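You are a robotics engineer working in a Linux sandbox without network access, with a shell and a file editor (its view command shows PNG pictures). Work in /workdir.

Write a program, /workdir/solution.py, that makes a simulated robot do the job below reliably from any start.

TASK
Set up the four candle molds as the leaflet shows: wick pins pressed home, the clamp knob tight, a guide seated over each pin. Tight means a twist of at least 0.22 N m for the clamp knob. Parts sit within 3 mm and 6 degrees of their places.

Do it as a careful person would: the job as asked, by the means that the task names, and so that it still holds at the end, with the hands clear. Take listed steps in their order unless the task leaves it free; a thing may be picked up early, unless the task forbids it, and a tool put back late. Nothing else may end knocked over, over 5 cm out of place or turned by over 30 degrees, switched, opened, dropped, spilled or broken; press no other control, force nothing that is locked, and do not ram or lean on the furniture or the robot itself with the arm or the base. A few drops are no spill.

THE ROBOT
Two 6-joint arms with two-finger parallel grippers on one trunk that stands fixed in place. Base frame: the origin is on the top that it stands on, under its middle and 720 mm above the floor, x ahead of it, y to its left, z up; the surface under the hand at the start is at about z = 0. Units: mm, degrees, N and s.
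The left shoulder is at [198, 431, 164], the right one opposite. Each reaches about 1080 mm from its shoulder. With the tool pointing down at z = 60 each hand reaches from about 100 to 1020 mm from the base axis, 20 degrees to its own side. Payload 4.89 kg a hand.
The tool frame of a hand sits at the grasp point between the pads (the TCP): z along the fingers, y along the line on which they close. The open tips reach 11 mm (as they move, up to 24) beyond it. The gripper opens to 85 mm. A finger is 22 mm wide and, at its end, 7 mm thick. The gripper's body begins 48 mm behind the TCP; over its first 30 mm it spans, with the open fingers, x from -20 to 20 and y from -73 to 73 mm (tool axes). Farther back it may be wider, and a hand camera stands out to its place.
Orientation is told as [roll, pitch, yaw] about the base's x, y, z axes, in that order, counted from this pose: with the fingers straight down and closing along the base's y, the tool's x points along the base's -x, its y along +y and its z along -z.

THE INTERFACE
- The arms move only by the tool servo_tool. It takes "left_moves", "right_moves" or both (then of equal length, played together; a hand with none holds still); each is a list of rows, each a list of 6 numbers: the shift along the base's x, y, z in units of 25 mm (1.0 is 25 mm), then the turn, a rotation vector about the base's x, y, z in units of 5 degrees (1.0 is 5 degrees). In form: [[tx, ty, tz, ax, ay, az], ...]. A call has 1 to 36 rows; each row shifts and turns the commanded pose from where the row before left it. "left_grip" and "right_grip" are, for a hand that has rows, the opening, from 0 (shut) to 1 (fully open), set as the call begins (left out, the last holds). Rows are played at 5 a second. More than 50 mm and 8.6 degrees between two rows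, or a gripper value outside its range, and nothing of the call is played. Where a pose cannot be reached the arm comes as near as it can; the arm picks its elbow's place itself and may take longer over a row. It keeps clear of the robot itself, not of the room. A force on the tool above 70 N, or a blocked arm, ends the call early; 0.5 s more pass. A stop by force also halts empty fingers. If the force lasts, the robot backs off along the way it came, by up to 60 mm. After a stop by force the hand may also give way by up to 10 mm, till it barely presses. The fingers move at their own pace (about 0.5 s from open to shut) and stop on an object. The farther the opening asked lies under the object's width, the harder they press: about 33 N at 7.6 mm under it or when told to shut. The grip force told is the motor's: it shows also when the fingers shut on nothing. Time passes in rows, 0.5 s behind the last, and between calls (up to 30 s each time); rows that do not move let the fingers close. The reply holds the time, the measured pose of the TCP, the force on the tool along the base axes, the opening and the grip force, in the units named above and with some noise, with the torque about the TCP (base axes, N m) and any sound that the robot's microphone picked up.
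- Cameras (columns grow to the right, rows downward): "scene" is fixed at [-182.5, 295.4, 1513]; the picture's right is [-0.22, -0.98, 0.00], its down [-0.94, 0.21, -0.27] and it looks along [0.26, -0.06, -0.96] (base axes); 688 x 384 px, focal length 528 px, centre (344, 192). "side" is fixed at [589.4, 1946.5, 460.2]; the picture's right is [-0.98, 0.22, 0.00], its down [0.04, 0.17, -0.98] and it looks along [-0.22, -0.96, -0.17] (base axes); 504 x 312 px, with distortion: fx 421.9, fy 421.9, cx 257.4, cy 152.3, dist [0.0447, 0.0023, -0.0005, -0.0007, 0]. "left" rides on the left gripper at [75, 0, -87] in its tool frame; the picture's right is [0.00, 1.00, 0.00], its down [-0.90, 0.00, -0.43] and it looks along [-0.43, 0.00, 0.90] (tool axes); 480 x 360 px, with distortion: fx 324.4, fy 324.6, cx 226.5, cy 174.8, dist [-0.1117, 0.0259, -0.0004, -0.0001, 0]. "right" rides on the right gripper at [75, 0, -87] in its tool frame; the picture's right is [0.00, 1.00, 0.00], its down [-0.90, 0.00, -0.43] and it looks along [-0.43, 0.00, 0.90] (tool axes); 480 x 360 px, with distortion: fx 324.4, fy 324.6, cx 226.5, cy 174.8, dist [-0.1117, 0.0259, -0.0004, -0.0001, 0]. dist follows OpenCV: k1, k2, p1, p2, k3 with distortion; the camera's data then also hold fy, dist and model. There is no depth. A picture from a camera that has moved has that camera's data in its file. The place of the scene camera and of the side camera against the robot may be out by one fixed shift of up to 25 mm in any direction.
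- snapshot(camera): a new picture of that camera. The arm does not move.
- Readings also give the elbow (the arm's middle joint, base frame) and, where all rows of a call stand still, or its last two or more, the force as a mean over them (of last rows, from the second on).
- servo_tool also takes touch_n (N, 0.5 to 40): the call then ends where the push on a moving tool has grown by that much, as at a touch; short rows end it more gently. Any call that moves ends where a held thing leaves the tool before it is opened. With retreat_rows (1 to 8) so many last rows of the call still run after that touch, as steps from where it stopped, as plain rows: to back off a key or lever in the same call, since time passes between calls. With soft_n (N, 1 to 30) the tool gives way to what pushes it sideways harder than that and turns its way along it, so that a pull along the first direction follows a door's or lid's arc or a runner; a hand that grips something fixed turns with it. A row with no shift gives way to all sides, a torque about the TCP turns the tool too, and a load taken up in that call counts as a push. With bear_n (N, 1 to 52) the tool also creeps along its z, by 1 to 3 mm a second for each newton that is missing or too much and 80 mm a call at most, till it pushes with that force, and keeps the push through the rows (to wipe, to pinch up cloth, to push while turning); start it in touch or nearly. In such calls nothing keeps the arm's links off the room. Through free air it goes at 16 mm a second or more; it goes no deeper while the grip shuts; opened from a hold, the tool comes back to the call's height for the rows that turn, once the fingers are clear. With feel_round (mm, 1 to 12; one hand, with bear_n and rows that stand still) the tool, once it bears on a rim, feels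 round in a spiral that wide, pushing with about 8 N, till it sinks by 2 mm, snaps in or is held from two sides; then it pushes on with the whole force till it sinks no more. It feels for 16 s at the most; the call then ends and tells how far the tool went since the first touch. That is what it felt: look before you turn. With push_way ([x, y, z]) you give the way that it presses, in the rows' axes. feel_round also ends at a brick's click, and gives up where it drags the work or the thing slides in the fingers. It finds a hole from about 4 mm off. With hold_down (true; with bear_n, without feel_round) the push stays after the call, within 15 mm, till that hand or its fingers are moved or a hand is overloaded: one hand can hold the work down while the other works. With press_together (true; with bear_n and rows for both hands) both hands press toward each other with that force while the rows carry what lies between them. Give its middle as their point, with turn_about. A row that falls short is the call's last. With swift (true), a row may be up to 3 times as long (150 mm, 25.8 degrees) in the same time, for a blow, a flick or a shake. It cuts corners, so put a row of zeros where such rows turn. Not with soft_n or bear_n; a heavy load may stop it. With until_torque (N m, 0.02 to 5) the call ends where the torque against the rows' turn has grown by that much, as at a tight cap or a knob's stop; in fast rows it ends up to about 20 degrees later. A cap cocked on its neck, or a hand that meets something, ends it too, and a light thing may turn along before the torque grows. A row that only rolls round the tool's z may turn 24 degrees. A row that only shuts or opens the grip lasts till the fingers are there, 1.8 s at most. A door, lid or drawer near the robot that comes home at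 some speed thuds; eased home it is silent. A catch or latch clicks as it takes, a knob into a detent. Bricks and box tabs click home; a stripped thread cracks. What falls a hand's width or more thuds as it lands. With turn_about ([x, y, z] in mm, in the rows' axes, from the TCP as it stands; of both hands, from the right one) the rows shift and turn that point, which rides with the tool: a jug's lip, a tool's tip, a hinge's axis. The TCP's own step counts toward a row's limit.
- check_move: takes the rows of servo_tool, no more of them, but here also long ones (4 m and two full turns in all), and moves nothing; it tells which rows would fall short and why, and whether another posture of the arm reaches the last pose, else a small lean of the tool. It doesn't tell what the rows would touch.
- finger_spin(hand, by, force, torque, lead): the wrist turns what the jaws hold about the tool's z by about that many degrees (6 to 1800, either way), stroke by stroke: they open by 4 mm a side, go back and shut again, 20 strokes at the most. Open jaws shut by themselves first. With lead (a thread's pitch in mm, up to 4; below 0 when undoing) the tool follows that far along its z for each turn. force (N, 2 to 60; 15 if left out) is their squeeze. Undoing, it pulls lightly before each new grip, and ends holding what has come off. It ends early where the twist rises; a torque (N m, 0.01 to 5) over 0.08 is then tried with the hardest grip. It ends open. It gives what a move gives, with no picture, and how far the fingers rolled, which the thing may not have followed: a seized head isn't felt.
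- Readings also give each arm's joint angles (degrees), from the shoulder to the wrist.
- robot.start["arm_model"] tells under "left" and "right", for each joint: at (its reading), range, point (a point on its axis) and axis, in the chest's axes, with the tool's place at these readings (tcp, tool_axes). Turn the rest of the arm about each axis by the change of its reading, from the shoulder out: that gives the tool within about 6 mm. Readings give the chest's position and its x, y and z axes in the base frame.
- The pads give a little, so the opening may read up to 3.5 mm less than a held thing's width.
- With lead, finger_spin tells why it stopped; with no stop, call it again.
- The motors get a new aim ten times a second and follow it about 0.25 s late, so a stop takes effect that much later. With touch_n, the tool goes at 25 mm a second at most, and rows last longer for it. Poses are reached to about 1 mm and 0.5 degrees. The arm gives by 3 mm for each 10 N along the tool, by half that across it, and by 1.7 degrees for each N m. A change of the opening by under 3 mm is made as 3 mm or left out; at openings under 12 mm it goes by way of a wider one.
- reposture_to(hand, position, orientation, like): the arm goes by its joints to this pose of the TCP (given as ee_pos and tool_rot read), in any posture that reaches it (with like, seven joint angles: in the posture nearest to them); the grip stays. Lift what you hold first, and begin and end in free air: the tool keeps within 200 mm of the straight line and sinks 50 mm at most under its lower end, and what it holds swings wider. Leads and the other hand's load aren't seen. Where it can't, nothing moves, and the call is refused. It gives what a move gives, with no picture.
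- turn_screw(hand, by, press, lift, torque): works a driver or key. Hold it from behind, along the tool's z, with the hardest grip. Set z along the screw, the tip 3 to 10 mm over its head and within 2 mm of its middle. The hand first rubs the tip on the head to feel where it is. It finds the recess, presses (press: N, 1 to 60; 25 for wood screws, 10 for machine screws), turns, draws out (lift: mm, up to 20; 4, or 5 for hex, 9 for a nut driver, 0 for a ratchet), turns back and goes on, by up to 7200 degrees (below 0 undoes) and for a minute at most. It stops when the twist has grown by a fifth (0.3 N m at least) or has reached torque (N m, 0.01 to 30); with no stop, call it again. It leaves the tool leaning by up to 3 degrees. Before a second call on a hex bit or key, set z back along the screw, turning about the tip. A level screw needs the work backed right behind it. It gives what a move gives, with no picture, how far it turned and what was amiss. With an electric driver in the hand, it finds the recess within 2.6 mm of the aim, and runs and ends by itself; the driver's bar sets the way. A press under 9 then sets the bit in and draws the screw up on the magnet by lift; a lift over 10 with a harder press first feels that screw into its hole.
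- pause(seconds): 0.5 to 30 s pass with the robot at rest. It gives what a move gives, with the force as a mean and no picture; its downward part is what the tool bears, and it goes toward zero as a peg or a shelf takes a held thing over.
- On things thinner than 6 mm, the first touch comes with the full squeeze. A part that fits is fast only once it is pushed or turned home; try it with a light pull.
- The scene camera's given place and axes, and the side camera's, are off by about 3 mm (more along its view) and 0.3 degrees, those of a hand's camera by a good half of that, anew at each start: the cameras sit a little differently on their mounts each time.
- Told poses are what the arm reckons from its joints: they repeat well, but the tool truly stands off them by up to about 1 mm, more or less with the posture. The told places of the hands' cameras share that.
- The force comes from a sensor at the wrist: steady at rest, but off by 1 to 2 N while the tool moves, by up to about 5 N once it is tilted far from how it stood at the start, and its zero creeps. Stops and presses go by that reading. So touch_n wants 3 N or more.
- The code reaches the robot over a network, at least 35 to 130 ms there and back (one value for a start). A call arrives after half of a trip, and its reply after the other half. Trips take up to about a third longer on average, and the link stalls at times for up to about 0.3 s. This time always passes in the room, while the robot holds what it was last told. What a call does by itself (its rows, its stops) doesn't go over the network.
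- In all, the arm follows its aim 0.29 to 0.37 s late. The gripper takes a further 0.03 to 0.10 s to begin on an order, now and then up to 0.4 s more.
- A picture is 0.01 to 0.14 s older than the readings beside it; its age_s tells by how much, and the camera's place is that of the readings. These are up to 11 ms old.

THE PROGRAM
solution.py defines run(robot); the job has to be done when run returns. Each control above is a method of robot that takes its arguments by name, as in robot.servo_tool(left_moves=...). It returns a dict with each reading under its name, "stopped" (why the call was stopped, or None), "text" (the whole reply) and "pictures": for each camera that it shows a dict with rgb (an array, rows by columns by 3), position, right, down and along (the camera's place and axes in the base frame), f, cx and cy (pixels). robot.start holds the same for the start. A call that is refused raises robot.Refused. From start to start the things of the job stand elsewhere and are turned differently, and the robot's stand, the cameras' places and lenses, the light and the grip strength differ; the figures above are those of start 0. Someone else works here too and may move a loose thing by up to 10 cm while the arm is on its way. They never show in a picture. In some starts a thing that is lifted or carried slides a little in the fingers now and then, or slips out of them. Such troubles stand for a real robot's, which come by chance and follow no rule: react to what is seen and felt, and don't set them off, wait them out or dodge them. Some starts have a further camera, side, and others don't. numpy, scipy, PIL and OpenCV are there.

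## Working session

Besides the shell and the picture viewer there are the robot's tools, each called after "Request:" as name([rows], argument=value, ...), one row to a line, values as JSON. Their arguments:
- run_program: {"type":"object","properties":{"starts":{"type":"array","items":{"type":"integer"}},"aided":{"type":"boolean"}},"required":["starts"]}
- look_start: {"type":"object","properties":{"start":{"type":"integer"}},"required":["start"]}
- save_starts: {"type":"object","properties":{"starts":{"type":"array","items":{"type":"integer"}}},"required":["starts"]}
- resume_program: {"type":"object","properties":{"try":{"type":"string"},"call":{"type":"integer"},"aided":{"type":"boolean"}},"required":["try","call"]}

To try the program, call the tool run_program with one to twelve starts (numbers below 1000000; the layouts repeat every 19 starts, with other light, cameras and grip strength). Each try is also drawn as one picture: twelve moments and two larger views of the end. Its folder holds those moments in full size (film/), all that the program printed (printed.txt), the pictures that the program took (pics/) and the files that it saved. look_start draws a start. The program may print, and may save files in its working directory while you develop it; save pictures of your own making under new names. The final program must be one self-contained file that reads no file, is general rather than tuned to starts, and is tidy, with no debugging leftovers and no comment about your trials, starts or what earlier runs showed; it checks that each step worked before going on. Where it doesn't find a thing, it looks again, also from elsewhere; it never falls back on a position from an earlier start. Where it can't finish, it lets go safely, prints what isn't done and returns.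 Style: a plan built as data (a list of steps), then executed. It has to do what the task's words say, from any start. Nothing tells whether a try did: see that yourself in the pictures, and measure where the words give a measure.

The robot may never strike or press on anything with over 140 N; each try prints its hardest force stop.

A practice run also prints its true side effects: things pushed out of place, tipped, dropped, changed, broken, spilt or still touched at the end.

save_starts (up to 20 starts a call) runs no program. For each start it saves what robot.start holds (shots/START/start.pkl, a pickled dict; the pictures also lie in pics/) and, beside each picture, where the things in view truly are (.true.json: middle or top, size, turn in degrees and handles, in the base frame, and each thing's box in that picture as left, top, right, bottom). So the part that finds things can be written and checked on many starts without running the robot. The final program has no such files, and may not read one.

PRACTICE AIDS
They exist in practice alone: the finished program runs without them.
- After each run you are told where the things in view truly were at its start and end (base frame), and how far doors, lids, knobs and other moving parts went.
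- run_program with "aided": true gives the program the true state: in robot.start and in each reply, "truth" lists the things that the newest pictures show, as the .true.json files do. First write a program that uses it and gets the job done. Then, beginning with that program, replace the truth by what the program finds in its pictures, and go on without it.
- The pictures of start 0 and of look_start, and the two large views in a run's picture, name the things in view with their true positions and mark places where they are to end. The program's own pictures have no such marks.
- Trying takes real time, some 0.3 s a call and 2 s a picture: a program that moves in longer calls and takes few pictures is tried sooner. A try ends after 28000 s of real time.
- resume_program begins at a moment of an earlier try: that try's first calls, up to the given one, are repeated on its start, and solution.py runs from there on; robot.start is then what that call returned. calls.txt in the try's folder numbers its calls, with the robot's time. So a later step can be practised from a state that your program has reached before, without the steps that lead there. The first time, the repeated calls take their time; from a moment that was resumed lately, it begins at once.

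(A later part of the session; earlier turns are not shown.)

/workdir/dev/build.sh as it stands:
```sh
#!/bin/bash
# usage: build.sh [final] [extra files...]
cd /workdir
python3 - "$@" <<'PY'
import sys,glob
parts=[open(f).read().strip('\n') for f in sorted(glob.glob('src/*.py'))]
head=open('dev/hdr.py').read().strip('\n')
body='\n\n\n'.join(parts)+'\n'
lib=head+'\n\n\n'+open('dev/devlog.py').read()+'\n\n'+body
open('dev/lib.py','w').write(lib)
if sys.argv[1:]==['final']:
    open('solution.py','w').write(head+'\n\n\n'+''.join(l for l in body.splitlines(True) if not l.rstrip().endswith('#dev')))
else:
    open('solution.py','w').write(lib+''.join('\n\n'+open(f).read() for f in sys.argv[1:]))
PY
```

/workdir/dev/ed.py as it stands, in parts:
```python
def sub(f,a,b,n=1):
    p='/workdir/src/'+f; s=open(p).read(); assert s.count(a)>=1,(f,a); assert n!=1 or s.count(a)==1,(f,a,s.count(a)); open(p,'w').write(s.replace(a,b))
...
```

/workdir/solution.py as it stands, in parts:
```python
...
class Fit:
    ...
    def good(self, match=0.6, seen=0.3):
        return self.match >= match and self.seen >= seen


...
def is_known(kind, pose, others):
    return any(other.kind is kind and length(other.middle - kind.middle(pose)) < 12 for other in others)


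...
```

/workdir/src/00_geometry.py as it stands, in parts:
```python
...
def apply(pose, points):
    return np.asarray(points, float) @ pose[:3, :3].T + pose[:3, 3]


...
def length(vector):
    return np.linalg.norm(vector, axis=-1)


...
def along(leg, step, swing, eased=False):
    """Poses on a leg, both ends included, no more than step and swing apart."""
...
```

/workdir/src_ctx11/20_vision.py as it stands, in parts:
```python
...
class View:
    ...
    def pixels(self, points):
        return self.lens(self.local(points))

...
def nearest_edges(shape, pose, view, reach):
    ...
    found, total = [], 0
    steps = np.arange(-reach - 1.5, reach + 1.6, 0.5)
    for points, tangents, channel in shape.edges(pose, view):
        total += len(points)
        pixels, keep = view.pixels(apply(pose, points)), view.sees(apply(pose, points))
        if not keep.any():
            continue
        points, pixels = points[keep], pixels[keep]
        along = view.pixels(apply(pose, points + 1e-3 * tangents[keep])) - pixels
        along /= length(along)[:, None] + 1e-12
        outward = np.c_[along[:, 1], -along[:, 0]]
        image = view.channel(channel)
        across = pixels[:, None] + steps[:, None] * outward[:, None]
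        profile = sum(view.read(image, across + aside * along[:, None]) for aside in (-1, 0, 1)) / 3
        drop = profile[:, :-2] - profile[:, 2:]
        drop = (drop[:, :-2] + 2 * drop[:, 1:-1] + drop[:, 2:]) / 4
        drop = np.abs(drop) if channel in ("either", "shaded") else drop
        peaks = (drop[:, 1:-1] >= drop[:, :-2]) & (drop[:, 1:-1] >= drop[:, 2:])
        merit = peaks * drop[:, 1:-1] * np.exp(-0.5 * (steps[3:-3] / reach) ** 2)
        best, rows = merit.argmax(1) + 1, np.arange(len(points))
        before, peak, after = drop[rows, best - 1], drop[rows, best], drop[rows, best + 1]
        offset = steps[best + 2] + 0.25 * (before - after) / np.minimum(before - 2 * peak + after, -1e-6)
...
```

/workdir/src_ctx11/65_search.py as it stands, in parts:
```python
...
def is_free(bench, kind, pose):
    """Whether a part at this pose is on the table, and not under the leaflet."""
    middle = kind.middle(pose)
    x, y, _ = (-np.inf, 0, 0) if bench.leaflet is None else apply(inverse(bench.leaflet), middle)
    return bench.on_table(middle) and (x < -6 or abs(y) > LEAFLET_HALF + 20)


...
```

```bash
cd /workdir/dev; ./r <<'E'
from ed import *
sub('20_vision.py','''        along = view.pixels(apply(pose, points + 1e-3 * tangents[keep])) - pixels
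        along /= length(along)[:, None] + 1e-12
        outward = np.c_[along[:, 1], -along[:, 0]]
''','''        onward = view.pixels(apply(pose, points + 1e-3 * tangents[keep])) - pixels
        onward /= length(onward)[:, None] + 1e-12
        outward = np.c_[onward[:, 1], -onward[:, 0]]
''')
sub('20_vision.py','across + aside * along[:, None]','across + aside * onward[:, None]')
E
cd /workdir; sed -n 330,339p src/20_vision.py; cat src/65_search.py
```

```text
        best, rows = merit.argmax(1) + 1, np.arange(len(points))
        before, peak, after = drop[rows, best - 1], drop[rows, best], drop[rows, best + 1]
        offset = steps[best + 2] + 0.25 * (before - after) / np.minimum(before - 2 * peak + after, -1e-6)
        weight = np.where(merit.max(1) > 0, np.clip((peak - 0.008) / 0.04, 0, 1), 0)
        found.append((points, pixels + outward * np.clip(offset, -reach, reach)[:, None], outward, weight))
    if not found:
        return np.zeros((0, 3)), np.zeros((0, 2)), np.zeros((0, 2)), np.zeros(0), total
    return (*map(np.concatenate, zip(*found)), total)


# ---------------------------------------------------------------------------
# Looking the table over, checking on what is known, and searching for what is lost.
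# ---------------------------------------------------------------------------

# Where the hands' cameras look over the table from: (arm, x, y, z, the tool's yaw, its lean).
VIEWPOINTS = [(0, 400, 400, 520, 0, 25), (0, 330, 620, 420, 35, 45), (0, 300, 170, 480, 0, 42),
              (1, 400, -400, 520, 0, 25), (1, 300, -170, 480, 0, 42), (1, 300, 0, 470, 0, -12),
              (1, 230, -60, 450, -90, 10), (1, 420, -150, 420, 45, 45), (1, 300, -330, 480, -90, -10),
              (1, 330, -330, 480, -55, -5), (0, 230, 60, 450, 90, 10), (0, 420, 150, 420, -45, 45),
              (0, 290, 470, 480, 90, 0), (0, 300, 300, 470, 0, -12), (1, 300, -300, 470, 0, -12)]
FIRST_ROUND = 6     # so many of them are always taken
# Where they look at one place from: (the camera's distance, its height, the tool's lean).
RINGS, OVERHEAD = [(175, 245, -10), (150, 380, 4)], (-50, 430, 25)
CAMERA_IN_TOOL = (75.0, 0.0, -87.0)


def seeing_from(x, y, z, yaw, lean):
    """The tool's pose that has its camera at this place."""
    return tool_at(x, y, z, yaw, lean) @ shift(*np.negative(CAMERA_IN_TOOL))


def nearest_arms(bench, place):
    return sorted(bench.arms, key=lambda arm: length((arm.kinematics.shoulder - place)[:2]))


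def unladen(view):
    """A view without what its own hand holds."""
    arm = view.arm
    return view.without(arm.held.kind.shape.mask(arm.pose @ arm.grip, view, 5)) if arm.held else view


def look_from(bench, arm, pose):
    """A picture taken with the hand at a pose; None if it can't get there."""
    opening = arm.opening if arm.held else FULL_OPENING
    if bench.space(arm, opening).room(pose) < 0:
        return None
    try:
        bench.go(arm, pose)
    except NoWay:
        return None
    if arm.opening < opening - 3:
        arm.stay(3, opening)
    return unladen(bench.look(arm))


def look_round(bench, place, rings, most):
    """Pictures of a place from different sides."""
    views, yaws = [], []
    arms = sorted(nearest_arms(bench, place), key=lambda arm: arm.held is not None)
    for (distance, height, lean), arm in itertools.product(rings, arms):
        poses = {yaw: seeing_from(*apply(shift(*place) @ turn(z=yaw), (-distance, 0, height)), yaw, lean)
                 for yaw in range(0, 360, 30)}
        while poses and len(views) < most:
            yaw = min(poses, key=lambda yaw: twist_cost(arm, poses[yaw]))
            pose = poses.pop(yaw)
            if all(abs(wrap(yaw - other)) > 75 for other in yaws) and (view := look_from(bench, arm, pose)):
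                views.append(view)
                yaws.append(yaw)
    return views


def twist_cost(arm, pose):
    """Grows as the wrist has to turn far, or near to its stops."""
    now, then = arm.kinematics.postures(np.array([arm.pose, pose]))[:, 5]
    return np.nan_to_num(abs(then - now) / 30 + max(0.0, abs(then) - 140) / 3, nan=100.0)


def take_stock(bench):
    """Works out from the survey's pictures where the parts rest."""
    for thing in bench.things:
        thing.put("lost", None)
    for kind in KINDS:
        views = bench.views
        covers = [(LEAFLET, bench.leaflet), (BASE, bench.base.pose)]
        for shape, pose in [cover for cover in covers if cover[1] is not None]:
            views = [view.without(shape.mask(pose, view)) for view in views]
        poses = [pose for pose in sightings(kind, views, ((TABLE_FRONT - 30, TABLE_BACK), bench.span))
                 if is_free(bench, kind, pose)]
        for thing, pose in zip(bench.of(kind), poses):
            thing.put("loose", pose)
    stock_rack(bench)


def is_free(bench, kind, pose):
    """Whether a part at this pose is on the table, and not under the leaflet."""
    middle = kind.middle(pose)
    x, y, _ = (-np.inf, 0, 0) if bench.leaflet is None else apply(inverse(bench.leaflet), middle)
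    return bench.on_table(middle) and (x < -6 or abs(y) > LEAFLET_HALF + 20)


def stock_rack(bench):
    for thing, slot in zip(bench.of(pin), RACK_SLOTS):
        if thing.pose is None and bench.rack.state == "loose":
            thing.put("loose", bench.rack.pose @ slot, bench.rack)


def is_surveyed(bench):
    return bench.leaflet is not None and len(bench.views) >= FIRST_ROUND


def survey(bench):
    """Looks over the table from one place after another until the leaflet and all the parts are seen."""
    for index, *camera in VIEWPOINTS:
        view = look_from(bench, bench.arms[index], seeing_from(*camera))
        if view is None:
            continue
        bench.views.append(view)
        end = min((end for view in bench.views for end in table_ends(view)), key=abs, default=None)
        if end is not None:
            bench.span = sorted((end, end - np.sign(end) * 2 * TABLE_HALF))
        leaflet, ends = leaflet_pose(bench.views)
        if ends == 2 or len(bench.views) >= FIRST_ROUND:
            bench.leaflet = leaflet
        if is_surveyed(bench):
            take_stock(bench)
        log("  looked", view.arm.name, len(bench.views), "lost:", [thing.kind.name for thing in bench.lost()] * is_surveyed(bench), bench.span, ends)  #dev
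        if not bench.lost():
            return


def is_calibrated(bench, index):
    return bench.arms[index].calibrated


def calibrate(bench, index):
    """Learns how a hand's camera sits on its mount by looking at the base from all round."""
    arm, (x, y, _) = bench.arms[index], place_of(bench.base.pose)
    poses = [tool_at(x, y, height, yaw) for yaw, height in zip(range(-180, 180, 72), (320, 175, 175, 320, 175))]
    poses.sort(key=lambda pose: arm.kinematics.postures(pose)[0, 5])
    views = list(filter(None, (look_from(bench, arm, pose) for pose in poses)))
    if len(views) < 3:
        raise Trouble(f"the {arm.name} camera can't be brought round the base")
    fit = fit_shape(bench.shape_of(bench.base), bench.base.pose, views, (10, 10, 0, 0, 0, 5), (12, 8, 4, 2, 2),
                    mount_slack=(3, 3, 3, 0.3, 0.3, 0.3))
    log("  mount", arm.name, len(views), desc(fit.mount), desc(fit.pose), round(fit.match, 2))  #dev
    if not fit.good(0.7):
        raise loss(bench.base)
    arm.mount, arm.calibrated = arm.mount @ fit.mount, True
    bench.base.put("loose", fit.pose)
    for view in bench.views:
        if view.arm is arm:
            view.pose = view.pose @ fit.mount
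    for thing in bench.standing():
        if thing.carrier is None and thing is not bench.base:
            fit = refit(thing.kind, thing.shape, thing.pose, bench.views, 4.0)
            if fit.good(0.5):
                thing.put("loose", fit.pose)


def loss(thing):
    """The trouble to raise where a thing is not at its place."""
    thing.put("lost", thing.pose)
    return Trouble(f"the {thing.kind.name} is not where it should be")


def sight(bench, thing, view, slack):
    """Whether a picture agrees with a thing's pose within some slack; a loose thing's pose is corrected."""
    fit = refit(thing.kind, bench.shape_of(thing), thing.pose, [view.among(bench.solids(thing))], slack)
    log("  sight", thing.kind.name, desc(inverse(thing.pose) @ fit.pose), round(fit.match, 2), round(fit.seen, 2))  #dev
    if fit.seen < 0.1:
        return True
    if fit.match < (0.55 if tilt_of(thing.pose) < 3 and thing is not bench.base else 0.45):
        return False
    if thing.state == "fitted":
        return (misfit(fit.pose, thing.pose, thing.kind.period) < (3, 3, 5, 5)).all()
    thing.put("loose", fit.pose)
    return True


def is_exposed(bench, thing):
    """Whether a thing shows on its own, and could have been moved on its own."""
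    if thing.state == "loose":
        return thing.carrier is None
    covers = {seal: bench.fitted(pin, thing.site), tube: bench.fitted(plate, None), plate: bench.fitted(knob, None)}
    return thing.kind is not pin and not covers.get(thing.kind)


def slot_of(bench, kind, pose):
    """The place in the rack that a pin stands in, either end up; None for any other part or pose."""
    slots = [bench.rack.pose @ slot for slot in RACK_SLOTS] if kind is pin and bench.rack.state == "loose" else []
    return next((slot for slot in slots for end in (pose, pose @ END_OVER_END)
                 if (misfit(end, slot, 0) < (4, 30, 6, 1)).all()), None)


def locate(bench, kind, views, place):
    """The pose of a part of this kind that the pictures show near a place and that is not known yet, or None."""
    region = [(centre - 200, centre + 200) for centre in place[:2]]
    if not kind.holds:
        poses = sightings(kind, views, region)
        if kind is base and bench.fitted(plate, None):
            rise = bench.fitted(plate, None).relative[2, 3]
            poses += [shift(z=-rise) @ pose for pose in sightings(plate, views, region, rise)]
        return next(iter(poses), None)
    views = [view.among(bench.solids()) for view in views]
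    images = [strays(view, kind, plain_ground(bench, view, kind)) for view in views]
    guesses = sightings(kind, views, region)[:kind.count] + backed_poses(kind, views, images, place)
    over = shift(*kind.shape.middle) @ turn(x=180) @ shift(*-kind.shape.middle)
    guesses += [pose @ over for pose in guesses[:5] if kind is not pin]
    guesses += [shift(z=rise) @ seat @ flip for seat in free_seats(bench, kind).values()
                for rise in (0, FITTINGS[kind].entry - FITTINGS[kind].seat) for flip in (np.eye(4), over)
                if apart(seat, shift(*place)) < 150]
    fits = [fit_freely(kind, pose, views) for pose in guesses]
    fits = filter(None, (pin_fit(fit, views, images) for fit in fits)) if kind is pin else fits
    fits = list(fits)  #dev
    for fit in sorted(fits, key=lambda fit: fit.points * (0.4 - fit.match))[:3]: log("   fit", kind.name, desc(fit.pose), round(tilt_of(fit.pose)), round(fit.match, 2), round(fit.seen, 2), fit.points, is_borne(kind, fit.pose, bench.standing()))  #dev
    others = bench.standing()
    fits = [fit for fit in fits if fit.good(0.55, 0.25) and is_free(bench, kind, fit.pose) and not is_known(kind, fit.pose, others)
            and (is_borne(kind, fit.pose, others) or slot_of(bench, kind, fit.pose) is not None)]
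    return settled(kind, max(fits, key=lambda fit: fit.points * (fit.match - 0.4)).pose) if fits else None


def plain_ground(bench, view, kind):
    """Where a picture shows the level tops on which a part may lie, off their edges, which look like pins."""
    margins = {0.0: 17 if kind is pin else 9, 18.0: 7}
    margins |= {thing.pose[2, 3] + 5: 7 for thing in bench.of(plate, "fitted")}
    margins |= {thing.pose[2, 3] + 23: 7 for thing in bench.of(seal, "fitted") if kind is pin}
    heights = np.where(bench.on_table(view.surface), view.surface[..., 2], np.inf)
    return sum(cv2.erode(np.uint8(abs(heights - level) < 0.5), np.ones((margin, margin), np.uint8))
               for level, margin in margins.items())


def free_seats(bench, kind):
    sites = FITTINGS[kind].sites if kind.holds and has_base(bench) else ()
    return {site: seat_of(bench, kind, site) for site in sites if not bench.fitted(kind, site)}


def lodge(bench, thing, pose):
    """Notes where a thing was found; one that lies on its seat counts as fitted."""
    kind = thing.kind
    if not kind.holds and thing.pose is not None:
        pose = aligned(pose, thing.pose, kind.period)
    if kind is pin and tilt_of(pose) > 90:
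        pose = pose @ END_OVER_END
    log("  found", kind.name, desc(pose), round(tilt_of(pose)), truth_near(kind, pose))  #dev
    thing.put("loose", pose)
    thing.fast = False
    stock_rack(bench)
    if (slot := slot_of(bench, kind, pose)) is not None:
        thing.put("loose", slot, bench.rack)
    for site, seat in free_seats(bench, kind).items():
        if (misfit(pose, seat, kind.period) < FITTINGS[kind].leeway).all():
            thing.put("fitted", pose if kind is knob else aligned(seat, pose, kind.period), bench.base, site)


def examine(bench, place):
    """Looks at a place from all round: checks on the things known near it, and locates lost ones."""
    log("  examine", place.round())  #dev
    among_pins = bench.of(pin, "fitted") and length((place - bench.base.middle)[:2]) < 100
    views = look_round(bench, np.r_[place[:2], 70 if among_pins else 25], RINGS, 4)
    if not views:
        return
    for thing in bench.standing():
        if length((thing.middle - place)[:2]) < 180 and is_exposed(bench, thing):
            showing = [view for view in views if share_in_view(thing.shape, thing.pose, view) > 0.8]
            if len(showing) > 1 and not any(sight(bench, thing, view, 4.0) for view in showing):
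                print(loss(thing))
    for kind in KINDS:
        for thing in bench.of(kind, "lost"):
            pose = locate(bench, kind, views, place)
            if pose is None:
                break
            lodge(bench, thing, pose)


def clues(bench):
    """Places at which lost things may be: where they were last, then where pictures from above show something."""
    last = [thing.middle for thing in bench.lost() if thing.pose is not None]
    yield from last
    centre = last[0] if last else np.zeros(3)
    sweep = sorted(VIEWPOINTS, key=lambda viewpoint: length(viewpoint[1:3] - centre[:2]))
    for view in filter(None, itertools.chain(
            (view for place in last for view in look_round(bench, place * (1, 1, 0), [OVERHEAD], 2)),
            (look_from(bench, bench.arms[index], seeing_from(*camera)) for index, *camera in sweep))):
        for kind in KINDS:
            if bench.of(kind, "lost"):
                view = view.among(bench.solids())
                image = strays(view, kind, plain_ground(bench, view, kind))
                for place in sorted(stray_places(view, image, kind), key=lambda place: length(place - centre))[:3]:
                    if bench.of(kind, "lost"):
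                        yield place


def has_base(bench):
    return bench.base.state == "loose"


def all_found(bench):
    return not bench.lost() and not bench.doubts


def search(bench):
    """Examines one place after another until nothing is lost; what doesn't turn up is missing till it is needed."""
    examined = []
    while bench.doubts:
        examined.append(bench.doubts.pop())
        examine(bench, examined[-1])
    for place in clues(bench) if bench.lost() else ():
        if all(length((place - other)[:2]) > 50 for other in examined):
            examined.append(place)
            examine(bench, place)
        if not bench.lost():
            return
    for thing in bench.lost():
        print(f"The {thing.kind.name} is missing.")
        thing.put("missing", thing.pose)


def search_again(bench):
    for thing in bench.things:
        if thing.state == "missing":
            thing.put("lost", thing.pose)
    search(bench)
```

```bash
cd /workdir/dev; ./r <<'E'
from ed import *
sub('65_search.py','''    fits = [fit for fit in fits if fit.good(0.55, 0.25) and is_free(bench, kind, fit.pose) and not is_known(kind, fit.pose, others)
''','''    fits = [fit for fit in fits if fit.good(0.55, 0.25) and is_free(bench, kind, fit.pose)
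            and not is_known(kind, fit.pose, others)
''')
E
cd /workdir; dev/build.sh final; awk 'length>120{print FNR": "length}' solution.py; python3 -m py_compile solution.py; dev/build.sh; cd dev; timeout 500 ./r off.py 3 2>&1 | tail -5
```

```text
(no output)
```

```bash
cd /workdir/dev; cat r; head -40 off.py
```

```text
#!/bin/bash
# runs the python text on stdin from dev
cd /workdir/dev; cat > /workdir/dev/_t$$.py; OMP_NUM_THREADS=1 python3 _t$$.py "$@"; rm -f _t$$.py
# kinematic stand-in: runs the plan on known layouts without pictures
import sys; sys.path.insert(0,'/workdir/dev')
import lib, pickle, time, numpy as np
from lib import *
KN={k.name:k for k in KINDS}
def restore(b,st):
    for t,(name,state,c,rel,site) in zip(b.things,st['things']):
        t.state,t.relative,t.site=state,rel,site; t.carrier=None if c is None else b.things[c]
    b.leaflet=st['leaflet']; b.span=st['span'] if 'side' not in st and 'span' in st else (OFF[b.robot.n%19]-700,OFF[b.robot.n%19]+700)
OFF=[200,0,100,100,200,200,200,200,0,200,-100,-200,200,100,0,0,-100,100,200]
class Rb:
    offline=True
    class Refused(Exception): pass
    def __init__(s,n): s.start=pickle.load(open(f'/workdir/shots/{n%19}/start.pkl','rb')); s.rows=0; s.n=n
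def play(a,poses,opening=None,**o):
    poses=list(poses); a.robot.rows+=len(poses)+3
    if not poses: return None
    a.pose=a.aim=poses[-1]; a.reply['clock']=a.robot.rows/5
    f=sys._getframe(2)
    if f.f_code.co_name=='lower' and a.pose[2,3]<f.f_locals['goal'][2,3]-5:
        a.pose=a.aim=f.f_locals['goal']; return 'touch'
    if opening is not None:
        h=sys._getframe(2).f_locals.get('hold') if sys._getframe(2).f_code.co_name=='close_on' else None
        a.opening=h.width-0.5 if h and opening==h.squeeze else opening
    return None
def setup(n,st):
    b=Bench(Rb(n)); restore(b,st)
    for a in b.arms: a.calibrated=True
    return b
def fake_search(b):
    b.doubts.clear()
    for t in b.lost(): lodge(b,t,settled(t.kind,shift(z=0 if t.kind is pin and tilt_of(t.pose)<10 else -apply(t.pose,t.kind.shape.corners)[:,2].min())@t.pose))
def stub():
    lib.Arm.play=play; lib.Bench.look=lambda b,a:None
    lib.sight=lambda *a:True; lib.check_grip=lambda *a:None; lib.unladen=lambda v:v; lib.examine=lambda *a:None; lib.search=fake_search
    def sd(b,arm,seat,site):
        t,arm.held=arm.held,None; t.put('fitted',shift(z=-7)@seat,b.base); t.fast=True; arm.opening=51; arm.follow([straight(arm.aim,shift(z=65)@arm.aim)])
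    FITTINGS[knob]=replace(FITTINGS[knob],finish=sd)
    def ph(b,arm,seat,site): arm.snapped=True; press_home(b,arm,seat,site)
    FITTINGS[pin]=replace(FITTINGS[pin],finish=ph)
```

Request:
run_program(starts=[57,58,59,60,61,62,63,64,65,67,69,71])

```text
start 57: the program ran to its end; ended at 1450 s after 691 calls; force stops 0; side effects: none; picture: runs/042_start57/film.png
truly, at the start (base frame, mm): mold base middle [285.0, 202.0, 62.0], turned -94.0 degrees; rubber seal middle [172.0, 608.0, 12.0], turned 1.0 degrees; mold tube middle [414.0, 521.0, 38.0], turned -76.0 degrees; pin guide middle [131.0, -51.0, 10.0], turned -68.0 degrees; rubber seal middle [90.0, 270.0, 12.0], turned -82.0 degrees; mold tube middle [445.0, 293.0, 38.0], turned 20.0 degrees; pin guide middle [121.0, 187.0, 10.0], turned 112.0 degrees; rubber seal middle [198.0, 406.0, 12.0], turned -24.0 degrees; mold tube middle [319.0, 424.0, 38.0], turned 88.0 degrees; pin guide middle [477.0, -160.0, 10.0], turned 85.0 degrees; rubber seal middle [307.0, 672.0, 12.0], turned -4.0 degrees; mold tube middle [164.0, 510.0, 38.0], turned 118.0 degrees; pin guide middle [455.0, 145.0, 10.0], turned 56.0 degrees; clamp plate middle [101.0, -197.0, 12.0], turned 9.0 degrees; clamp knob middle [473.0, 47.0, 13.0], turned -121.0 degrees; leaflet middle [626.0, 259.0, 133.0], turned -86.0 degrees
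truly, at the end (base frame, mm): mold base middle [285.0, 202.0, 62.0], turned -94.0 degrees; rubber seal middle [330.0, 240.0, 23.0], turned -2.0 degrees; mold tube middle [324.0, 156.0, 63.0], turned -65.0 degrees; pin guide middle [324.0, 156.0, 103.0], turned 41.0 degrees; rubber seal middle [245.0, 247.0, 23.0], turned 140.0 degrees; mold tube middle [240.0, 162.0, 63.0], turned 91.0 degrees; pin guide middle [246.0, 246.0, 103.0], turned 41.0 degrees; rubber seal middle [324.0, 156.0, 23.0], turned -53.0 degrees; mold tube middle [245.0, 247.0, 63.0], turned 40.0 degrees; pin guide middle [330.0, 240.0, 103.0], turned -49.0 degrees; rubber seal middle [240.0, 162.0, 23.0], turned 8.0 degrees; mold tube middle [329.0, 240.0, 63.0], turned 24.0 degrees; pin guide middle [239.0, 162.0, 103.0], turned 130.0 degrees; clamp plate middle [284.0, 201.0, 101.0], turned -4.0 degrees; wick pin middle [245.0, 247.0, 74.0], turned -25.0 degrees; wick pin middle [240.0, 162.0, 75.0], turned -115.0 degrees
stand mold tube 4: the mold tube has left the left hand
The four molds are set up.

start 58: the program ran to its end; ended at 1362 s after 629 calls; force stops 0; side effects: none; picture: runs/042_start58/film.png
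truly, at the start (base frame, mm): mold base middle [393.0, -41.0, 62.0], turned -71.0 degrees; rubber seal middle [497.0, 318.0, 12.0], turned -162.0 degrees; mold tube middle [178.0, 41.0, 38.0], turned 72.0 degrees; pin guide middle [474.0, -252.0, 10.0], turned 150.0 degrees; rubber seal middle [316.0, 163.0, 12.0], turned -102.0 degrees; mold tube middle [72.0, 133.0, 38.0], turned -57.0 degrees; pin guide middle [495.0, -320.0, 10.0], turned 84.0 degrees; rubber seal middle [92.0, 286.0, 12.0], turned 107.0 degrees; mold tube middle [296.0, 251.0, 38.0], turned 123.0 degrees; pin guide middle [350.0, -225.0, 10.0], turned 28.0 degrees; rubber seal middle [217.0, 348.0, 12.0], turned 15.0 degrees; mold tube middle [273.0, 505.0, 38.0], turned -100.0 degrees; pin guide middle [90.0, -100.0, 10.0], turned 38.0 degrees; clamp plate middle [263.0, -395.0, 12.0], turned -65.0 degrees; wick pin middle [217.0, -168.0, 63.0], turned -85.0 degrees; clamp knob middle [186.0, -38.0, 13.0], turned 124.0 degrees
truly, at the end (base frame, mm): mold base middle [392.0, -41.0, 62.0], turned -71.0 degrees; rubber seal middle [338.0, -15.0, 23.0], turned -112.0 degrees; mold tube middle [418.0, 13.0, 63.0], turned 48.0 degrees; pin guide middle [367.0, -94.0, 103.0], turned -26.0 degrees; rubber seal middle [418.0, 13.0, 23.0], turned 39.0 degrees; mold tube middle [367.0, -94.0, 63.0], turned 51.0 degrees; pin guide middle [447.0, -66.0, 103.0], turned -116.0 degrees; rubber seal middle [446.0, -66.0, 23.0], turned 165.0 degrees; mold tube middle [339.0, -15.0, 63.0], turned -173.0 degrees; pin guide middle [418.0, 13.0, 103.0], turned -26.0 degrees; rubber seal middle [367.0, -95.0, 23.0], turned -43.0 degrees; mold tube middle [446.0, -66.0, 63.0], turned 173.0 degrees; pin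 guide middle [339.0, -15.0, 103.0], turned -115.0 degrees; clamp plate middle [393.0, -41.0, 101.0], turned 19.0 degrees; wick pin middle [418.0, 13.0, 74.0], turned 56.0 degrees; wick pin middle [338.0, -15.0, 74.0], turned -5.0 degrees
seat rubber seal 4: the rubber seal is not where it should be
The four molds are set up.

start 59: the program ran to its end; ended at 1396 s after 664 calls; force stops 0; side effects: none; picture: runs/042_start59/film.png
truly, at the start (base frame, mm): mold base middle [309.0, 125.0, 62.0], turned 90.0 degrees; rubber seal middle [435.0, 478.0, 12.0], turned 169.0 degrees; mold tube middle [196.0, 316.0, 38.0], turned -34.0 degrees; pin guide middle [143.0, -32.0, 10.0], turned 156.0 degrees; rubber seal middle [391.0, 294.0, 12.0], turned -28.0 degrees; mold tube middle [231.0, 451.0, 38.0], turned 82.0 degrees; pin guide middle [427.0, -178.0, 10.0], turned 10.0 degrees; rubber seal middle [80.0, 184.0, 12.0], turned -12.0 degrees; mold tube middle [326.0, 527.0, 38.0], turned 175.0 degrees; pin guide middle [179.0, 135.0, 10.0], turned -65.0 degrees; rubber seal middle [197.0, 542.0, 12.0], turned 149.0 degrees; mold tube middle [291.0, 258.0, 38.0], turned -87.0 degrees; pin guide middle [182.0, -193.0, 10.0], turned -143.0 degrees; clamp plate middle [417.0, -336.0, 12.0], turned -174.0 degrees; wick pin middle [261.0, -63.0, 63.0], turned -69.0 degrees; wick pin middle [275.0, -100.0, 63.0], turned -69.0 degrees
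truly, at the end (base frame, mm): mold base middle [309.0, 126.0, 62.0], turned 90.0 degrees; rubber seal middle [266.0, 83.0, 23.0], turned -125.0 degrees; mold tube middle [267.0, 168.0, 63.0], turned 177.0 degrees; pin guide middle [267.0, 168.0, 103.0], turned 45.0 degrees; rubber seal middle [351.0, 168.0, 23.0], turned 62.0 degrees; mold tube middle [351.0, 83.0, 63.0], turned -8.0 degrees; pin guide middle [352.0, 84.0, 103.0], turned -134.0 degrees; rubber seal middle [268.0, 168.0, 23.0], turned -148.0 degrees; mold tube middle [267.0, 83.0, 63.0], turned -141.0 degrees; pin guide middle [351.0, 169.0, 103.0], turned 136.0 degrees; rubber seal middle [351.0, 83.0, 23.0], turned 26.0 degrees; mold tube middle [351.0, 169.0, 63.0], turned -179.0 degrees; pin guide middle [267.0, 84.0, 103.0], turned -44.0 degrees; clamp plate middle [309.0, 126.0, 101.0], turned -90.0 degrees; wick pin middle [351.0, 168.0, 74.0], turned 39.0 degrees; wick pin middle [268.0, 168.0, 74.0], turned 113.0 degrees
seat rubber seal 4: the rubber seal has left the left hand
The four molds are set up.

start 60: the program ran to its end; ended at 1565 s after 737 calls; force stops 0; side effects: none; picture: runs/042_start60/film.png
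truly, at the start (base frame, mm): mold base middle [275.0, 107.0, 62.0], turned -87.0 degrees; rubber seal middle [451.0, 367.0, 12.0], turned 92.0 degrees; mold tube middle [416.0, 261.0, 38.0], turned -87.0 degrees; pin guide middle [147.0, -36.0, 10.0], turned -120.0 degrees; rubber seal middle [62.0, 192.0, 12.0], turned 93.0 degrees; mold tube middle [316.0, 485.0, 38.0], turned -101.0 degrees; pin guide middle [526.0, -287.0, 10.0], turned 5.0 degrees; rubber seal middle [5.0, 290.0, 12.0], turned 124.0 degrees; mold tube middle [262.0, 377.0, 38.0], turned 17.0 degrees; pin guide middle [405.0, -41.0, 10.0], turned -157.0 degrees; rubber seal middle [530.0, 429.0, 12.0], turned -67.0 degrees; mold tube middle [256.0, 260.0, 38.0], turned 2.0 degrees; pin guide middle [426.0, 153.0, 10.0], turned -142.0 degrees; clamp plate middle [254.0, -344.0, 12.0], turned 1.0 degrees; wick pin middle [308.0, -72.0, 63.0], turned -99.0 degrees; wick pin middle [301.0, -111.0, 63.0], turned -99.0 degrees
truly, at the end (base frame, mm): mold base middle [274.0, 107.0, 62.0], turned -87.0 degrees; rubber seal middle [314.0, 152.0, 23.0], turned 171.0 degrees; mold tube middle [230.0, 147.0, 63.0], turned -26.0 degrees; pin guide middle [230.0, 147.0, 103.0], turned 48.0 degrees; rubber seal middle [230.0, 147.0, 23.0], turned -38.0 degrees; mold tube middle [319.0, 68.0, 63.0], turned 11.0 degrees; pin guide middle [319.0, 69.0, 103.0], turned -132.0 degrees; rubber seal middle [319.0, 68.0, 23.0], turned 38.0 degrees; mold tube middle [235.0, 63.0, 63.0], turned -176.0 degrees; pin guide middle [234.0, 63.0, 103.0], turned -42.0 degrees; rubber seal middle [234.0, 63.0, 23.0], turned -4.0 degrees; mold tube middle [314.0, 152.0, 63.0], turned -85.0 degrees; pin guide middle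 [314.0, 152.0, 103.0], turned 138.0 degrees; clamp plate middle [275.0, 107.0, 101.0], turned 3.0 degrees; wick pin middle [314.0, 152.0, 74.0], turned 28.0 degrees; wick pin middle [230.0, 147.0, 74.0], turned 117.0 degrees
stand mold tube 4: the mold tube has left the left hand
The four molds are set up.

start 61: the program ran to its end; ended at 1338 s after 651 calls; force stops 0; side effects: none; picture: runs/042_start61/film.png
truly, at the start (base frame, mm): mold base middle [275.0, 200.0, 62.0], turned -90.0 degrees; rubber seal middle [180.0, 477.0, 12.0], turned 155.0 degrees; mold tube middle [132.0, 228.0, 38.0], turned -64.0 degrees; pin guide middle [328.0, 3.0, 10.0], turned -164.0 degrees; rubber seal middle [207.0, 370.0, 12.0], turned 58.0 degrees; mold tube middle [314.0, 371.0, 38.0], turned 85.0 degrees; pin guide middle [80.0, 135.0, 10.0], turned 79.0 degrees; rubber seal middle [387.0, 650.0, 12.0], turned -150.0 degrees; mold tube middle [412.0, 279.0, 38.0], turned -68.0 degrees; pin guide middle [328.0, -98.0, 10.0], turned -27.0 degrees; rubber seal middle [307.0, 520.0, 12.0], turned -159.0 degrees; mold tube middle [411.0, 384.0, 38.0], turned -153.0 degrees; pin guide middle [536.0, -25.0, 10.0], turned 127.0 degrees; clamp plate middle [216.0, -254.0, 12.0], turned -85.0 degrees; clamp knob middle [427.0, 1.0, 13.0], turned 155.0 degrees; leaflet middle [611.0, 277.0, 133.0], turned -103.0 degrees
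truly, at the end (base frame, mm): mold base middle [275.0, 200.0, 62.0], turned -90.0 degrees; rubber seal middle [318.0, 158.0, 23.0], turned -144.0 degrees; mold tube middle [233.0, 242.0, 63.0], turned 177.0 degrees; pin guide middle [317.0, 242.0, 103.0], turned 135.0 degrees; rubber seal middle [317.0, 243.0, 23.0], turned 120.0 degrees; mold tube middle [233.0, 158.0, 63.0], turned 146.0 degrees; pin guide middle [234.0, 241.0, 103.0], turned -135.0 degrees; rubber seal middle [233.0, 158.0, 23.0], turned -29.0 degrees; mold tube middle [317.0, 242.0, 63.0], turned -156.0 degrees; pin guide middle [233.0, 158.0, 103.0], turned -46.0 degrees; rubber seal middle [233.0, 242.0, 23.0], turned 158.0 degrees; mold tube middle [318.0, 158.0, 63.0], turned -123.0 degrees; pin guide middle [317.0, 158.0, 103.0], turned -135.0 degrees; clamp plate middle [275.0, 200.0, 101.0], turned 1.0 degrees; wick pin middle [317.0, 243.0, 74.0], turned 45.0 degrees; wick pin middle [233.0, 242.0, 75.0], turned -22.0 degrees
seat rubber seal 2: the rubber seal has left the left hand
The four molds are set up.

start 62: the program ran to its end; ended at 1575 s after 800 calls; force stops 0; side effects: none; picture: runs/042_start62/film.png
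truly, at the start (base frame, mm): mold base middle [275.0, 200.0, 62.0], turned -90.0 degrees; rubber seal middle [402.0, 52.0, 12.0], turned -120.0 degrees; mold tube middle [121.0, 306.0, 38.0], turned -112.0 degrees; pin guide middle [29.0, 90.0, 10.0], turned -131.0 degrees; rubber seal middle [182.0, 427.0, 12.0], turned 16.0 degrees; mold tube middle [445.0, 486.0, 38.0], turned -28.0 degrees; pin guide middle [426.0, 187.0, 10.0], turned 35.0 degrees; rubber seal middle [272.0, 578.0, 12.0], turned 46.0 degrees; mold tube middle [410.0, 638.0, 38.0], turned 16.0 degrees; pin guide middle [201.0, 348.0, 10.0], turned -22.0 degrees; rubber seal middle [143.0, 513.0, 12.0], turned -16.0 degrees; mold tube middle [303.0, 438.0, 38.0], turned -121.0 degrees; pin guide middle [471.0, -113.0, 10.0], turned -76.0 degrees; clamp plate middle [98.0, -216.0, 12.0], turned -178.0 degrees; wick pin middle [257.0, 57.0, 63.0], turned -67.0 degrees; wick pin middle [272.0, 20.0, 63.0], turned -67.0 degrees
truly, at the end (base frame, mm): mold base middle [275.0, 200.0, 62.0], turned -90.0 degrees; rubber seal middle [317.0, 242.0, 23.0], turned 16.0 degrees; mold tube middle [316.0, 158.0, 63.0], turned 53.0 degrees; pin guide middle [316.0, 158.0, 103.0], turned 45.0 degrees; rubber seal middle [317.0, 158.0, 23.0], turned -18.0 degrees; mold tube middle [233.0, 243.0, 63.0], turned 16.0 degrees; pin guide middle [316.0, 242.0, 103.0], turned -46.0 degrees; rubber seal middle [233.0, 243.0, 23.0], turned 62.0 degrees; mold tube middle [232.0, 158.0, 63.0], turned -128.0 degrees; pin guide middle [232.0, 158.0, 103.0], turned 134.0 degrees; rubber seal middle [232.0, 158.0, 23.0], turned -30.0 degrees; mold tube middle [317.0, 242.0, 63.0], turned 104.0 degrees; pin guide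 middle [232.0, 243.0, 103.0], turned -136.0 degrees; clamp plate middle [274.0, 200.0, 101.0], turned 179.0 degrees; wick pin middle [317.0, 242.0, 74.0], turned -111.0 degrees; wick pin middle [233.0, 243.0, 74.0], turned -20.0 degrees
stand mold tube 3: the mold tube is not where it should be
The four molds are set up.

start 63: the program ran to its end; ended at 1359 s after 673 calls; force stops 0; side effects: none; picture: runs/042_start63/film.png
truly, at the start (base frame, mm): mold base middle [270.0, 192.0, 62.0], turned -83.0 degrees; rubber seal middle [90.0, 233.0, 12.0], turned 50.0 degrees; mold tube middle [320.0, 455.0, 38.0], turned 9.0 degrees; pin guide middle [70.0, 92.0, 10.0], turned 116.0 degrees; rubber seal middle [340.0, 612.0, 12.0], turned -115.0 degrees; mold tube middle [446.0, 195.0, 38.0], turned -117.0 degrees; pin guide middle [382.0, 23.0, 10.0], turned 100.0 degrees; rubber seal middle [296.0, 365.0, 12.0], turned 86.0 degrees; mold tube middle [430.0, 524.0, 38.0], turned 150.0 degrees; pin guide middle [213.0, 362.0, 10.0], turned -48.0 degrees; rubber seal middle [233.0, 518.0, 12.0], turned -70.0 degrees; mold tube middle [83.0, 550.0, 38.0], turned -42.0 degrees; pin guide middle [436.0, -10.0, 10.0], turned 53.0 degrees; clamp plate middle [403.0, -256.0, 12.0], turned -17.0 degrees; wick pin middle [187.0, 23.0, 63.0], turned -54.0 degrees; wick pin middle [210.0, -10.0, 63.0], turned -54.0 degrees
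truly, at the end (base frame, mm): mold base middle [270.0, 192.0, 62.0], turned -83.0 degrees; rubber seal middle [223.0, 229.0, 23.0], turned 163.0 degrees; mold tube middle [223.0, 229.0, 63.0], turned 45.0 degrees; pin guide middle [223.0, 229.0, 103.0], turned -128.0 degrees; rubber seal middle [233.0, 145.0, 23.0], turned -79.0 degrees; mold tube middle [307.0, 239.0, 63.0], turned 158.0 degrees; pin guide middle [307.0, 239.0, 103.0], turned -38.0 degrees; rubber seal middle [307.0, 239.0, 23.0], turned -147.0 degrees; mold tube middle [233.0, 145.0, 63.0], turned -174.0 degrees; pin guide middle [318.0, 155.0, 103.0], turned 52.0 degrees; rubber seal middle [317.0, 155.0, 23.0], turned -169.0 degrees; mold tube middle [318.0, 155.0, 63.0], turned -35.0 degrees; pin guide middle [233.0, 144.0, 103.0], turned 142.0 degrees; clamp plate middle [270.0, 192.0, 101.0], turned 7.0 degrees; wick pin middle [307.0, 239.0, 74.0], turned -152.0 degrees; wick pin middle [223.0, 229.0, 75.0], turned 166.0 degrees
seat pin guide 3: the pin guide is not where it should be
The four molds are set up.

start 64: the program ran to its end; ended at 1489 s after 727 calls; force stops 0; side effects: none; picture: runs/042_start64/film.png
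truly, at the start (base frame, mm): mold base middle [217.0, 222.0, 62.0], turned 6.0 degrees; rubber seal middle [386.0, 134.0, 12.0], turned 132.0 degrees; mold tube middle [424.0, 313.0, 38.0], turned -179.0 degrees; pin guide middle [103.0, 38.0, 10.0], turned 15.0 degrees; rubber seal middle [202.0, 389.0, 12.0], turned -106.0 degrees; mold tube middle [212.0, 484.0, 38.0], turned 134.0 degrees; pin guide middle [426.0, 63.0, 10.0], turned 167.0 degrees; rubber seal middle [451.0, 433.0, 12.0], turned 17.0 degrees; mold tube middle [179.0, 681.0, 38.0], turned -170.0 degrees; pin guide middle [310.0, 72.0, 10.0], turned -68.0 degrees; rubber seal middle [334.0, 406.0, 12.0], turned 70.0 degrees; mold tube middle [400.0, 574.0, 38.0], turned -123.0 degrees; pin guide middle [367.0, -182.0, 10.0], turned -112.0 degrees; clamp plate middle [98.0, -207.0, 12.0], turned -18.0 degrees; wick pin middle [212.0, 56.0, 63.0], turned -90.0 degrees; wick pin middle [211.0, 16.0, 63.0], turned -90.0 degrees
truly, at the end (base frame, mm): mold base middle [243.0, 185.0, 62.0], turned 2.0 degrees; rubber seal middle [283.0, 228.0, 23.0], turned -63.0 degrees; mold tube middle [284.0, 228.0, 63.0], turned 78.0 degrees; pin guide middle [286.0, 144.0, 103.0], turned 47.0 degrees; rubber seal middle [286.0, 143.0, 23.0], turned 90.0 degrees; mold tube middle [286.0, 143.0, 63.0], turned -148.0 degrees; pin guide middle [283.0, 228.0, 103.0], turned -43.0 degrees; rubber seal middle [202.0, 141.0, 23.0], turned 94.0 degrees; mold tube middle [202.0, 141.0, 63.0], turned 178.0 degrees; pin guide middle [199.0, 226.0, 103.0], turned 47.0 degrees; rubber seal middle [199.0, 226.0, 23.0], turned -47.0 degrees; mold tube middle [200.0, 226.0, 63.0], turned -103.0 degrees; pin guide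 middle [202.0, 140.0, 103.0], turned -43.0 degrees; clamp plate middle [243.0, 184.0, 101.0], turned 2.0 degrees; wick pin middle [283.0, 228.0, 74.0], turned 45.0 degrees; wick pin middle [199.0, 226.0, 74.0], turned -33.0 degrees
The four molds are set up.

start 65: the program ran to its end; ended at 1245 s after 629 calls; force stops 0; side effects: none; picture: runs/042_start65/film.png
truly, at the start (base frame, mm): mold base middle [362.0, 0.0, 62.0], turned 179.0 degrees; rubber seal middle [106.0, 160.0, 12.0], turned 137.0 degrees; mold tube middle [274.0, 140.0, 38.0], turned -97.0 degrees; pin guide middle [330.0, -295.0, 10.0], turned 137.0 degrees; rubber seal middle [180.0, 41.0, 12.0], turned 116.0 degrees; mold tube middle [398.0, 179.0, 38.0], turned -91.0 degrees; pin guide middle [312.0, -167.0, 10.0], turned -117.0 degrees; rubber seal middle [179.0, 282.0, 12.0], turned -110.0 degrees; mold tube middle [314.0, 273.0, 38.0], turned 155.0 degrees; pin guide middle [201.0, -46.0, 10.0], turned 168.0 degrees; rubber seal middle [201.0, 435.0, 12.0], turned -98.0 degrees; mold tube middle [362.0, 442.0, 38.0], turned 97.0 degrees; pin guide middle [381.0, -214.0, 10.0], turned 142.0 degrees; clamp plate middle [265.0, -448.0, 12.0], turned 23.0 degrees; wick pin middle [178.0, -241.0, 63.0], turned -73.0 degrees; clamp knob middle [450.0, -215.0, 13.0], turned 3.0 degrees
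truly, at the end (base frame, mm): mold base middle [362.0, 0.0, 62.0], turned 179.0 degrees; rubber seal middle [321.0, 43.0, 23.0], turned -118.0 degrees; mold tube middle [321.0, 42.0, 63.0], turned -8.0 degrees; pin guide middle [404.0, -44.0, 103.0], turned -137.0 degrees; rubber seal middle [404.0, 41.0, 23.0], turned -96.0 degrees; mold tube middle [404.0, 41.0, 63.0], turned -167.0 degrees; pin guide middle [321.0, 43.0, 103.0], turned -136.0 degrees; rubber seal middle [318.0, -42.0, 23.0], turned -142.0 degrees; mold tube middle [319.0, -42.0, 63.0], turned -147.0 degrees; pin guide middle [404.0, 41.0, 103.0], turned 134.0 degrees; rubber seal middle [403.0, -43.0, 23.0], turned -24.0 degrees; mold tube middle [403.0, -43.0, 63.0], turned 81.0 degrees; pin guide middle [319.0, -41.0, 103.0], turned -46.0 degrees; clamp plate middle [362.0, 0.0, 101.0], turned 89.0 degrees; wick pin middle [404.0, 41.0, 74.0], turned 22.0 degrees; wick pin middle [321.0, 43.0, 74.0], turned 111.0 degrees
The four molds are set up.

start 67: the program ran to its end; ended at 1394 s after 662 calls; force stops 0; side effects: none; picture: runs/042_start67/film.png
truly, at the start (base frame, mm): mold base middle [276.0, -112.0, 62.0], turned -90.0 degrees; rubber seal middle [89.0, -100.0, 12.0], turned -80.0 degrees; mold tube middle [414.0, 261.0, 38.0], turned 154.0 degrees; pin guide middle [202.0, -270.0, 10.0], turned 109.0 degrees; rubber seal middle [67.0, 292.0, 12.0], turned 153.0 degrees; mold tube middle [415.0, -185.0, 38.0], turned 93.0 degrees; pin guide middle [-7.0, -280.0, 10.0], turned -142.0 degrees; rubber seal middle [299.0, 83.0, 12.0], turned -14.0 degrees; mold tube middle [459.0, 169.0, 38.0], turned 79.0 degrees; pin guide middle [361.0,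 -284.0, 10.0], turned 88.0 degrees; rubber seal middle [244.0, 223.0, 12.0], turned -177.0 degrees; mold tube middle [279.0, 377.0, 38.0], turned 23.0 degrees; pin guide middle [12.0, -198.0, 10.0], turned 64.0 degrees; clamp plate middle [219.0, -594.0, 12.0], turned -108.0 degrees; wick pin middle [280.0, -259.0, 63.0], turned -79.0 degrees; wick pin middle [287.0, -298.0, 63.0], turned -79.0 degrees
truly, at the end (base frame, mm): mold base middle [276.0, -113.0, 62.0], turned -90.0 degrees; rubber seal middle [235.0, -71.0, 23.0], turned 146.0 degrees; mold tube middle [233.0, -155.0, 63.0], turned -161.0 degrees; pin guide middle [235.0, -71.0, 103.0], turned -135.0 degrees; rubber seal middle [318.0, -155.0, 23.0], turned 138.0 degrees; mold tube middle [318.0, -71.0, 63.0], turned 138.0 degrees; pin guide middle [318.0, -155.0, 103.0], turned -135.0 degrees; rubber seal middle [318.0, -71.0, 23.0], turned 107.0 degrees; mold tube middle [234.0, -70.0, 63.0], turned 80.0 degrees; pin guide middle [318.0, -71.0, 103.0], turned -45.0 degrees; rubber seal middle [234.0, -156.0, 23.0], turned -71.0 degrees; mold tube middle [317.0, -155.0, 63.0], turned -51.0 degrees; pin guide middle [234.0, -155.0, 103.0], turned 135.0 degrees; clamp plate middle [276.0, -113.0, 101.0], turned 0.0 degrees; wick pin middle [318.0, -71.0, 74.0], turned 9.0 degrees; wick pin middle [235.0, -71.0, 74.0], turned 112.0 degrees
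The four molds are set up.

start 69: the program ran to its end; ended at 1533 s after 749 calls; force stops 0; side effects: none; picture: runs/042_start69/film.png
truly, at the start (base frame, mm): mold base middle [265.0, 235.0, 62.0], turned -86.0 degrees; rubber seal middle [327.0, 86.0, 12.0], turned 140.0 degrees; mold tube middle [513.0, 557.0, 38.0], turned -20.0 degrees; pin guide middle [369.0, -155.0, 10.0], turned -99.0 degrees; rubber seal middle [407.0, 308.0, 12.0], turned 7.0 degrees; mold tube middle [204.0, 483.0, 38.0], turned -112.0 degrees; pin guide middle [397.0, 184.0, 10.0], turned 66.0 degrees; rubber seal middle [141.0, 637.0, 12.0], turned 94.0 degrees; mold tube middle [436.0, 394.0, 38.0], turned -54.0 degrees; pin guide middle [495.0, -152.0, 10.0], turned 139.0 degrees; rubber seal middle [325.0, 712.0, 12.0], turned -24.0 degrees; mold tube middle [304.0, 520.0, 38.0], turned 39.0 degrees; pin guide middle [130.0, -16.0, 10.0], turned -58.0 degrees; clamp plate middle [203.0, -248.0, 12.0], turned -168.0 degrees; clamp knob middle [401.0, 34.0, 13.0], turned 99.0 degrees; leaflet middle [640.0, 125.0, 133.0], turned -83.0 degrees
truly, at the end (base frame, mm): mold base middle [277.0, 216.0, 62.0], turned -88.0 degrees; rubber seal middle [233.0, 257.0, 23.0], turned 35.0 degrees; mold tube middle [236.0, 172.0, 63.0], turned 32.0 degrees; pin guide middle [233.0, 257.0, 103.0], turned 47.0 degrees; rubber seal middle [318.0, 260.0, 23.0], turned 174.0 degrees; mold tube middle [321.0, 175.0, 63.0], turned -6.0 degrees; pin guide middle [320.0, 176.0, 103.0], turned -133.0 degrees; rubber seal middle [321.0, 175.0, 23.0], turned 8.0 degrees; mold tube middle [317.0, 260.0, 63.0], turned -172.0 degrees; pin guide middle [236.0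, 173.0, 103.0], turned -42.0 degrees; rubber seal middle [236.0, 172.0, 23.0], turned 174.0 degrees; mold tube middle [233.0, 256.0, 63.0], turned 71.0 degrees; pin guide middle [317.0, 260.0, 103.0], turned 137.0 degrees; clamp plate middle [278.0, 216.0, 101.0], turned -88.0 degrees; wick pin middle [318.0, 260.0, 74.0], turned 48.0 degrees; wick pin middle [233.0, 256.0, 74.0], turned -20.0 degrees
seat rubber seal 3: the rubber seal has left the left hand
The four molds are set up.

start 71: the program ran to its end; ended at 1365 s after 668 calls; force stops 0; side effects: none; picture: runs/042_start71/film.png
truly, at the start (base frame, mm): mold base middle [275.0, 0.0, 62.0], turned -90.0 degrees; rubber seal middle [445.0, 99.0, 12.0], turned 20.0 degrees; mold tube middle [365.0, -231.0, 38.0], turned -96.0 degrees; pin guide middle [582.0, -341.0, 10.0], turned -151.0 degrees; rubber seal middle [127.0, -6.0, 12.0], turned 112.0 degrees; mold tube middle [299.0, 341.0, 26.0], turned -104.0 degrees; pin guide middle [437.0, -334.0, 10.0], turned -41.0 degrees; rubber seal middle [243.0, 196.0, 12.0], turned 100.0 degrees; mold tube middle [395.0, 207.0, 38.0], turned 95.0 degrees; pin guide middle [132.0, -141.0, 10.0], turned -107.0 degrees; rubber seal middle [429.0, 468.0, 12.0], turned -53.0 degrees; mold tube middle [291.0, 392.0, 38.0], turned 152.0 degrees; pin guide middle [472.0, -79.0, 10.0], turned -134.0 degrees; clamp plate middle [276.0, -484.0, 12.0], turned 48.0 degrees; wick pin middle [229.0, -145.0, 63.0], turned -93.0 degrees; wick pin middle [227.0, -185.0, 63.0], turned -93.0 degrees
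truly, at the end (base frame, mm): mold base middle [275.0, 0.0, 62.0], turned -90.0 degrees; rubber seal middle [317.0, 41.0, 23.0], turned 134.0 degrees; mold tube middle [233.0, 42.0, 63.0], turned -172.0 degrees; pin guide middle [317.0, -43.0, 103.0], turned -135.0 degrees; rubber seal middle [233.0, 42.0, 23.0], turned -82.0 degrees; mold tube middle [317.0, -42.0, 63.0], turned -52.0 degrees; pin guide middle [233.0, -43.0, 103.0], turned 135.0 degrees; rubber seal middle [233.0, -43.0, 23.0], turned -156.0 degrees; mold tube middle [318.0, 41.0, 63.0], turned -14.0 degrees; pin guide middle [233.0, 41.0, 103.0], turned -136.0 degrees; rubber seal middle [317.0, -43.0, 23.0], turned -82.0 degrees; mold tube middle [232.0, -42.0, 63.0], turned -88.0 degrees; pin guide middle [317.0, 40.0, 103.0], turned -45.0 degrees; clamp plate middle [275.0, -1.0, 101.0], turned 180.0 degrees; wick pin middle [317.0, 41.0, 74.0], turned 19.0 degrees; wick pin middle [233.0, 42.0, 74.0], turned 113.0 degrees
The four molds are set up.
```

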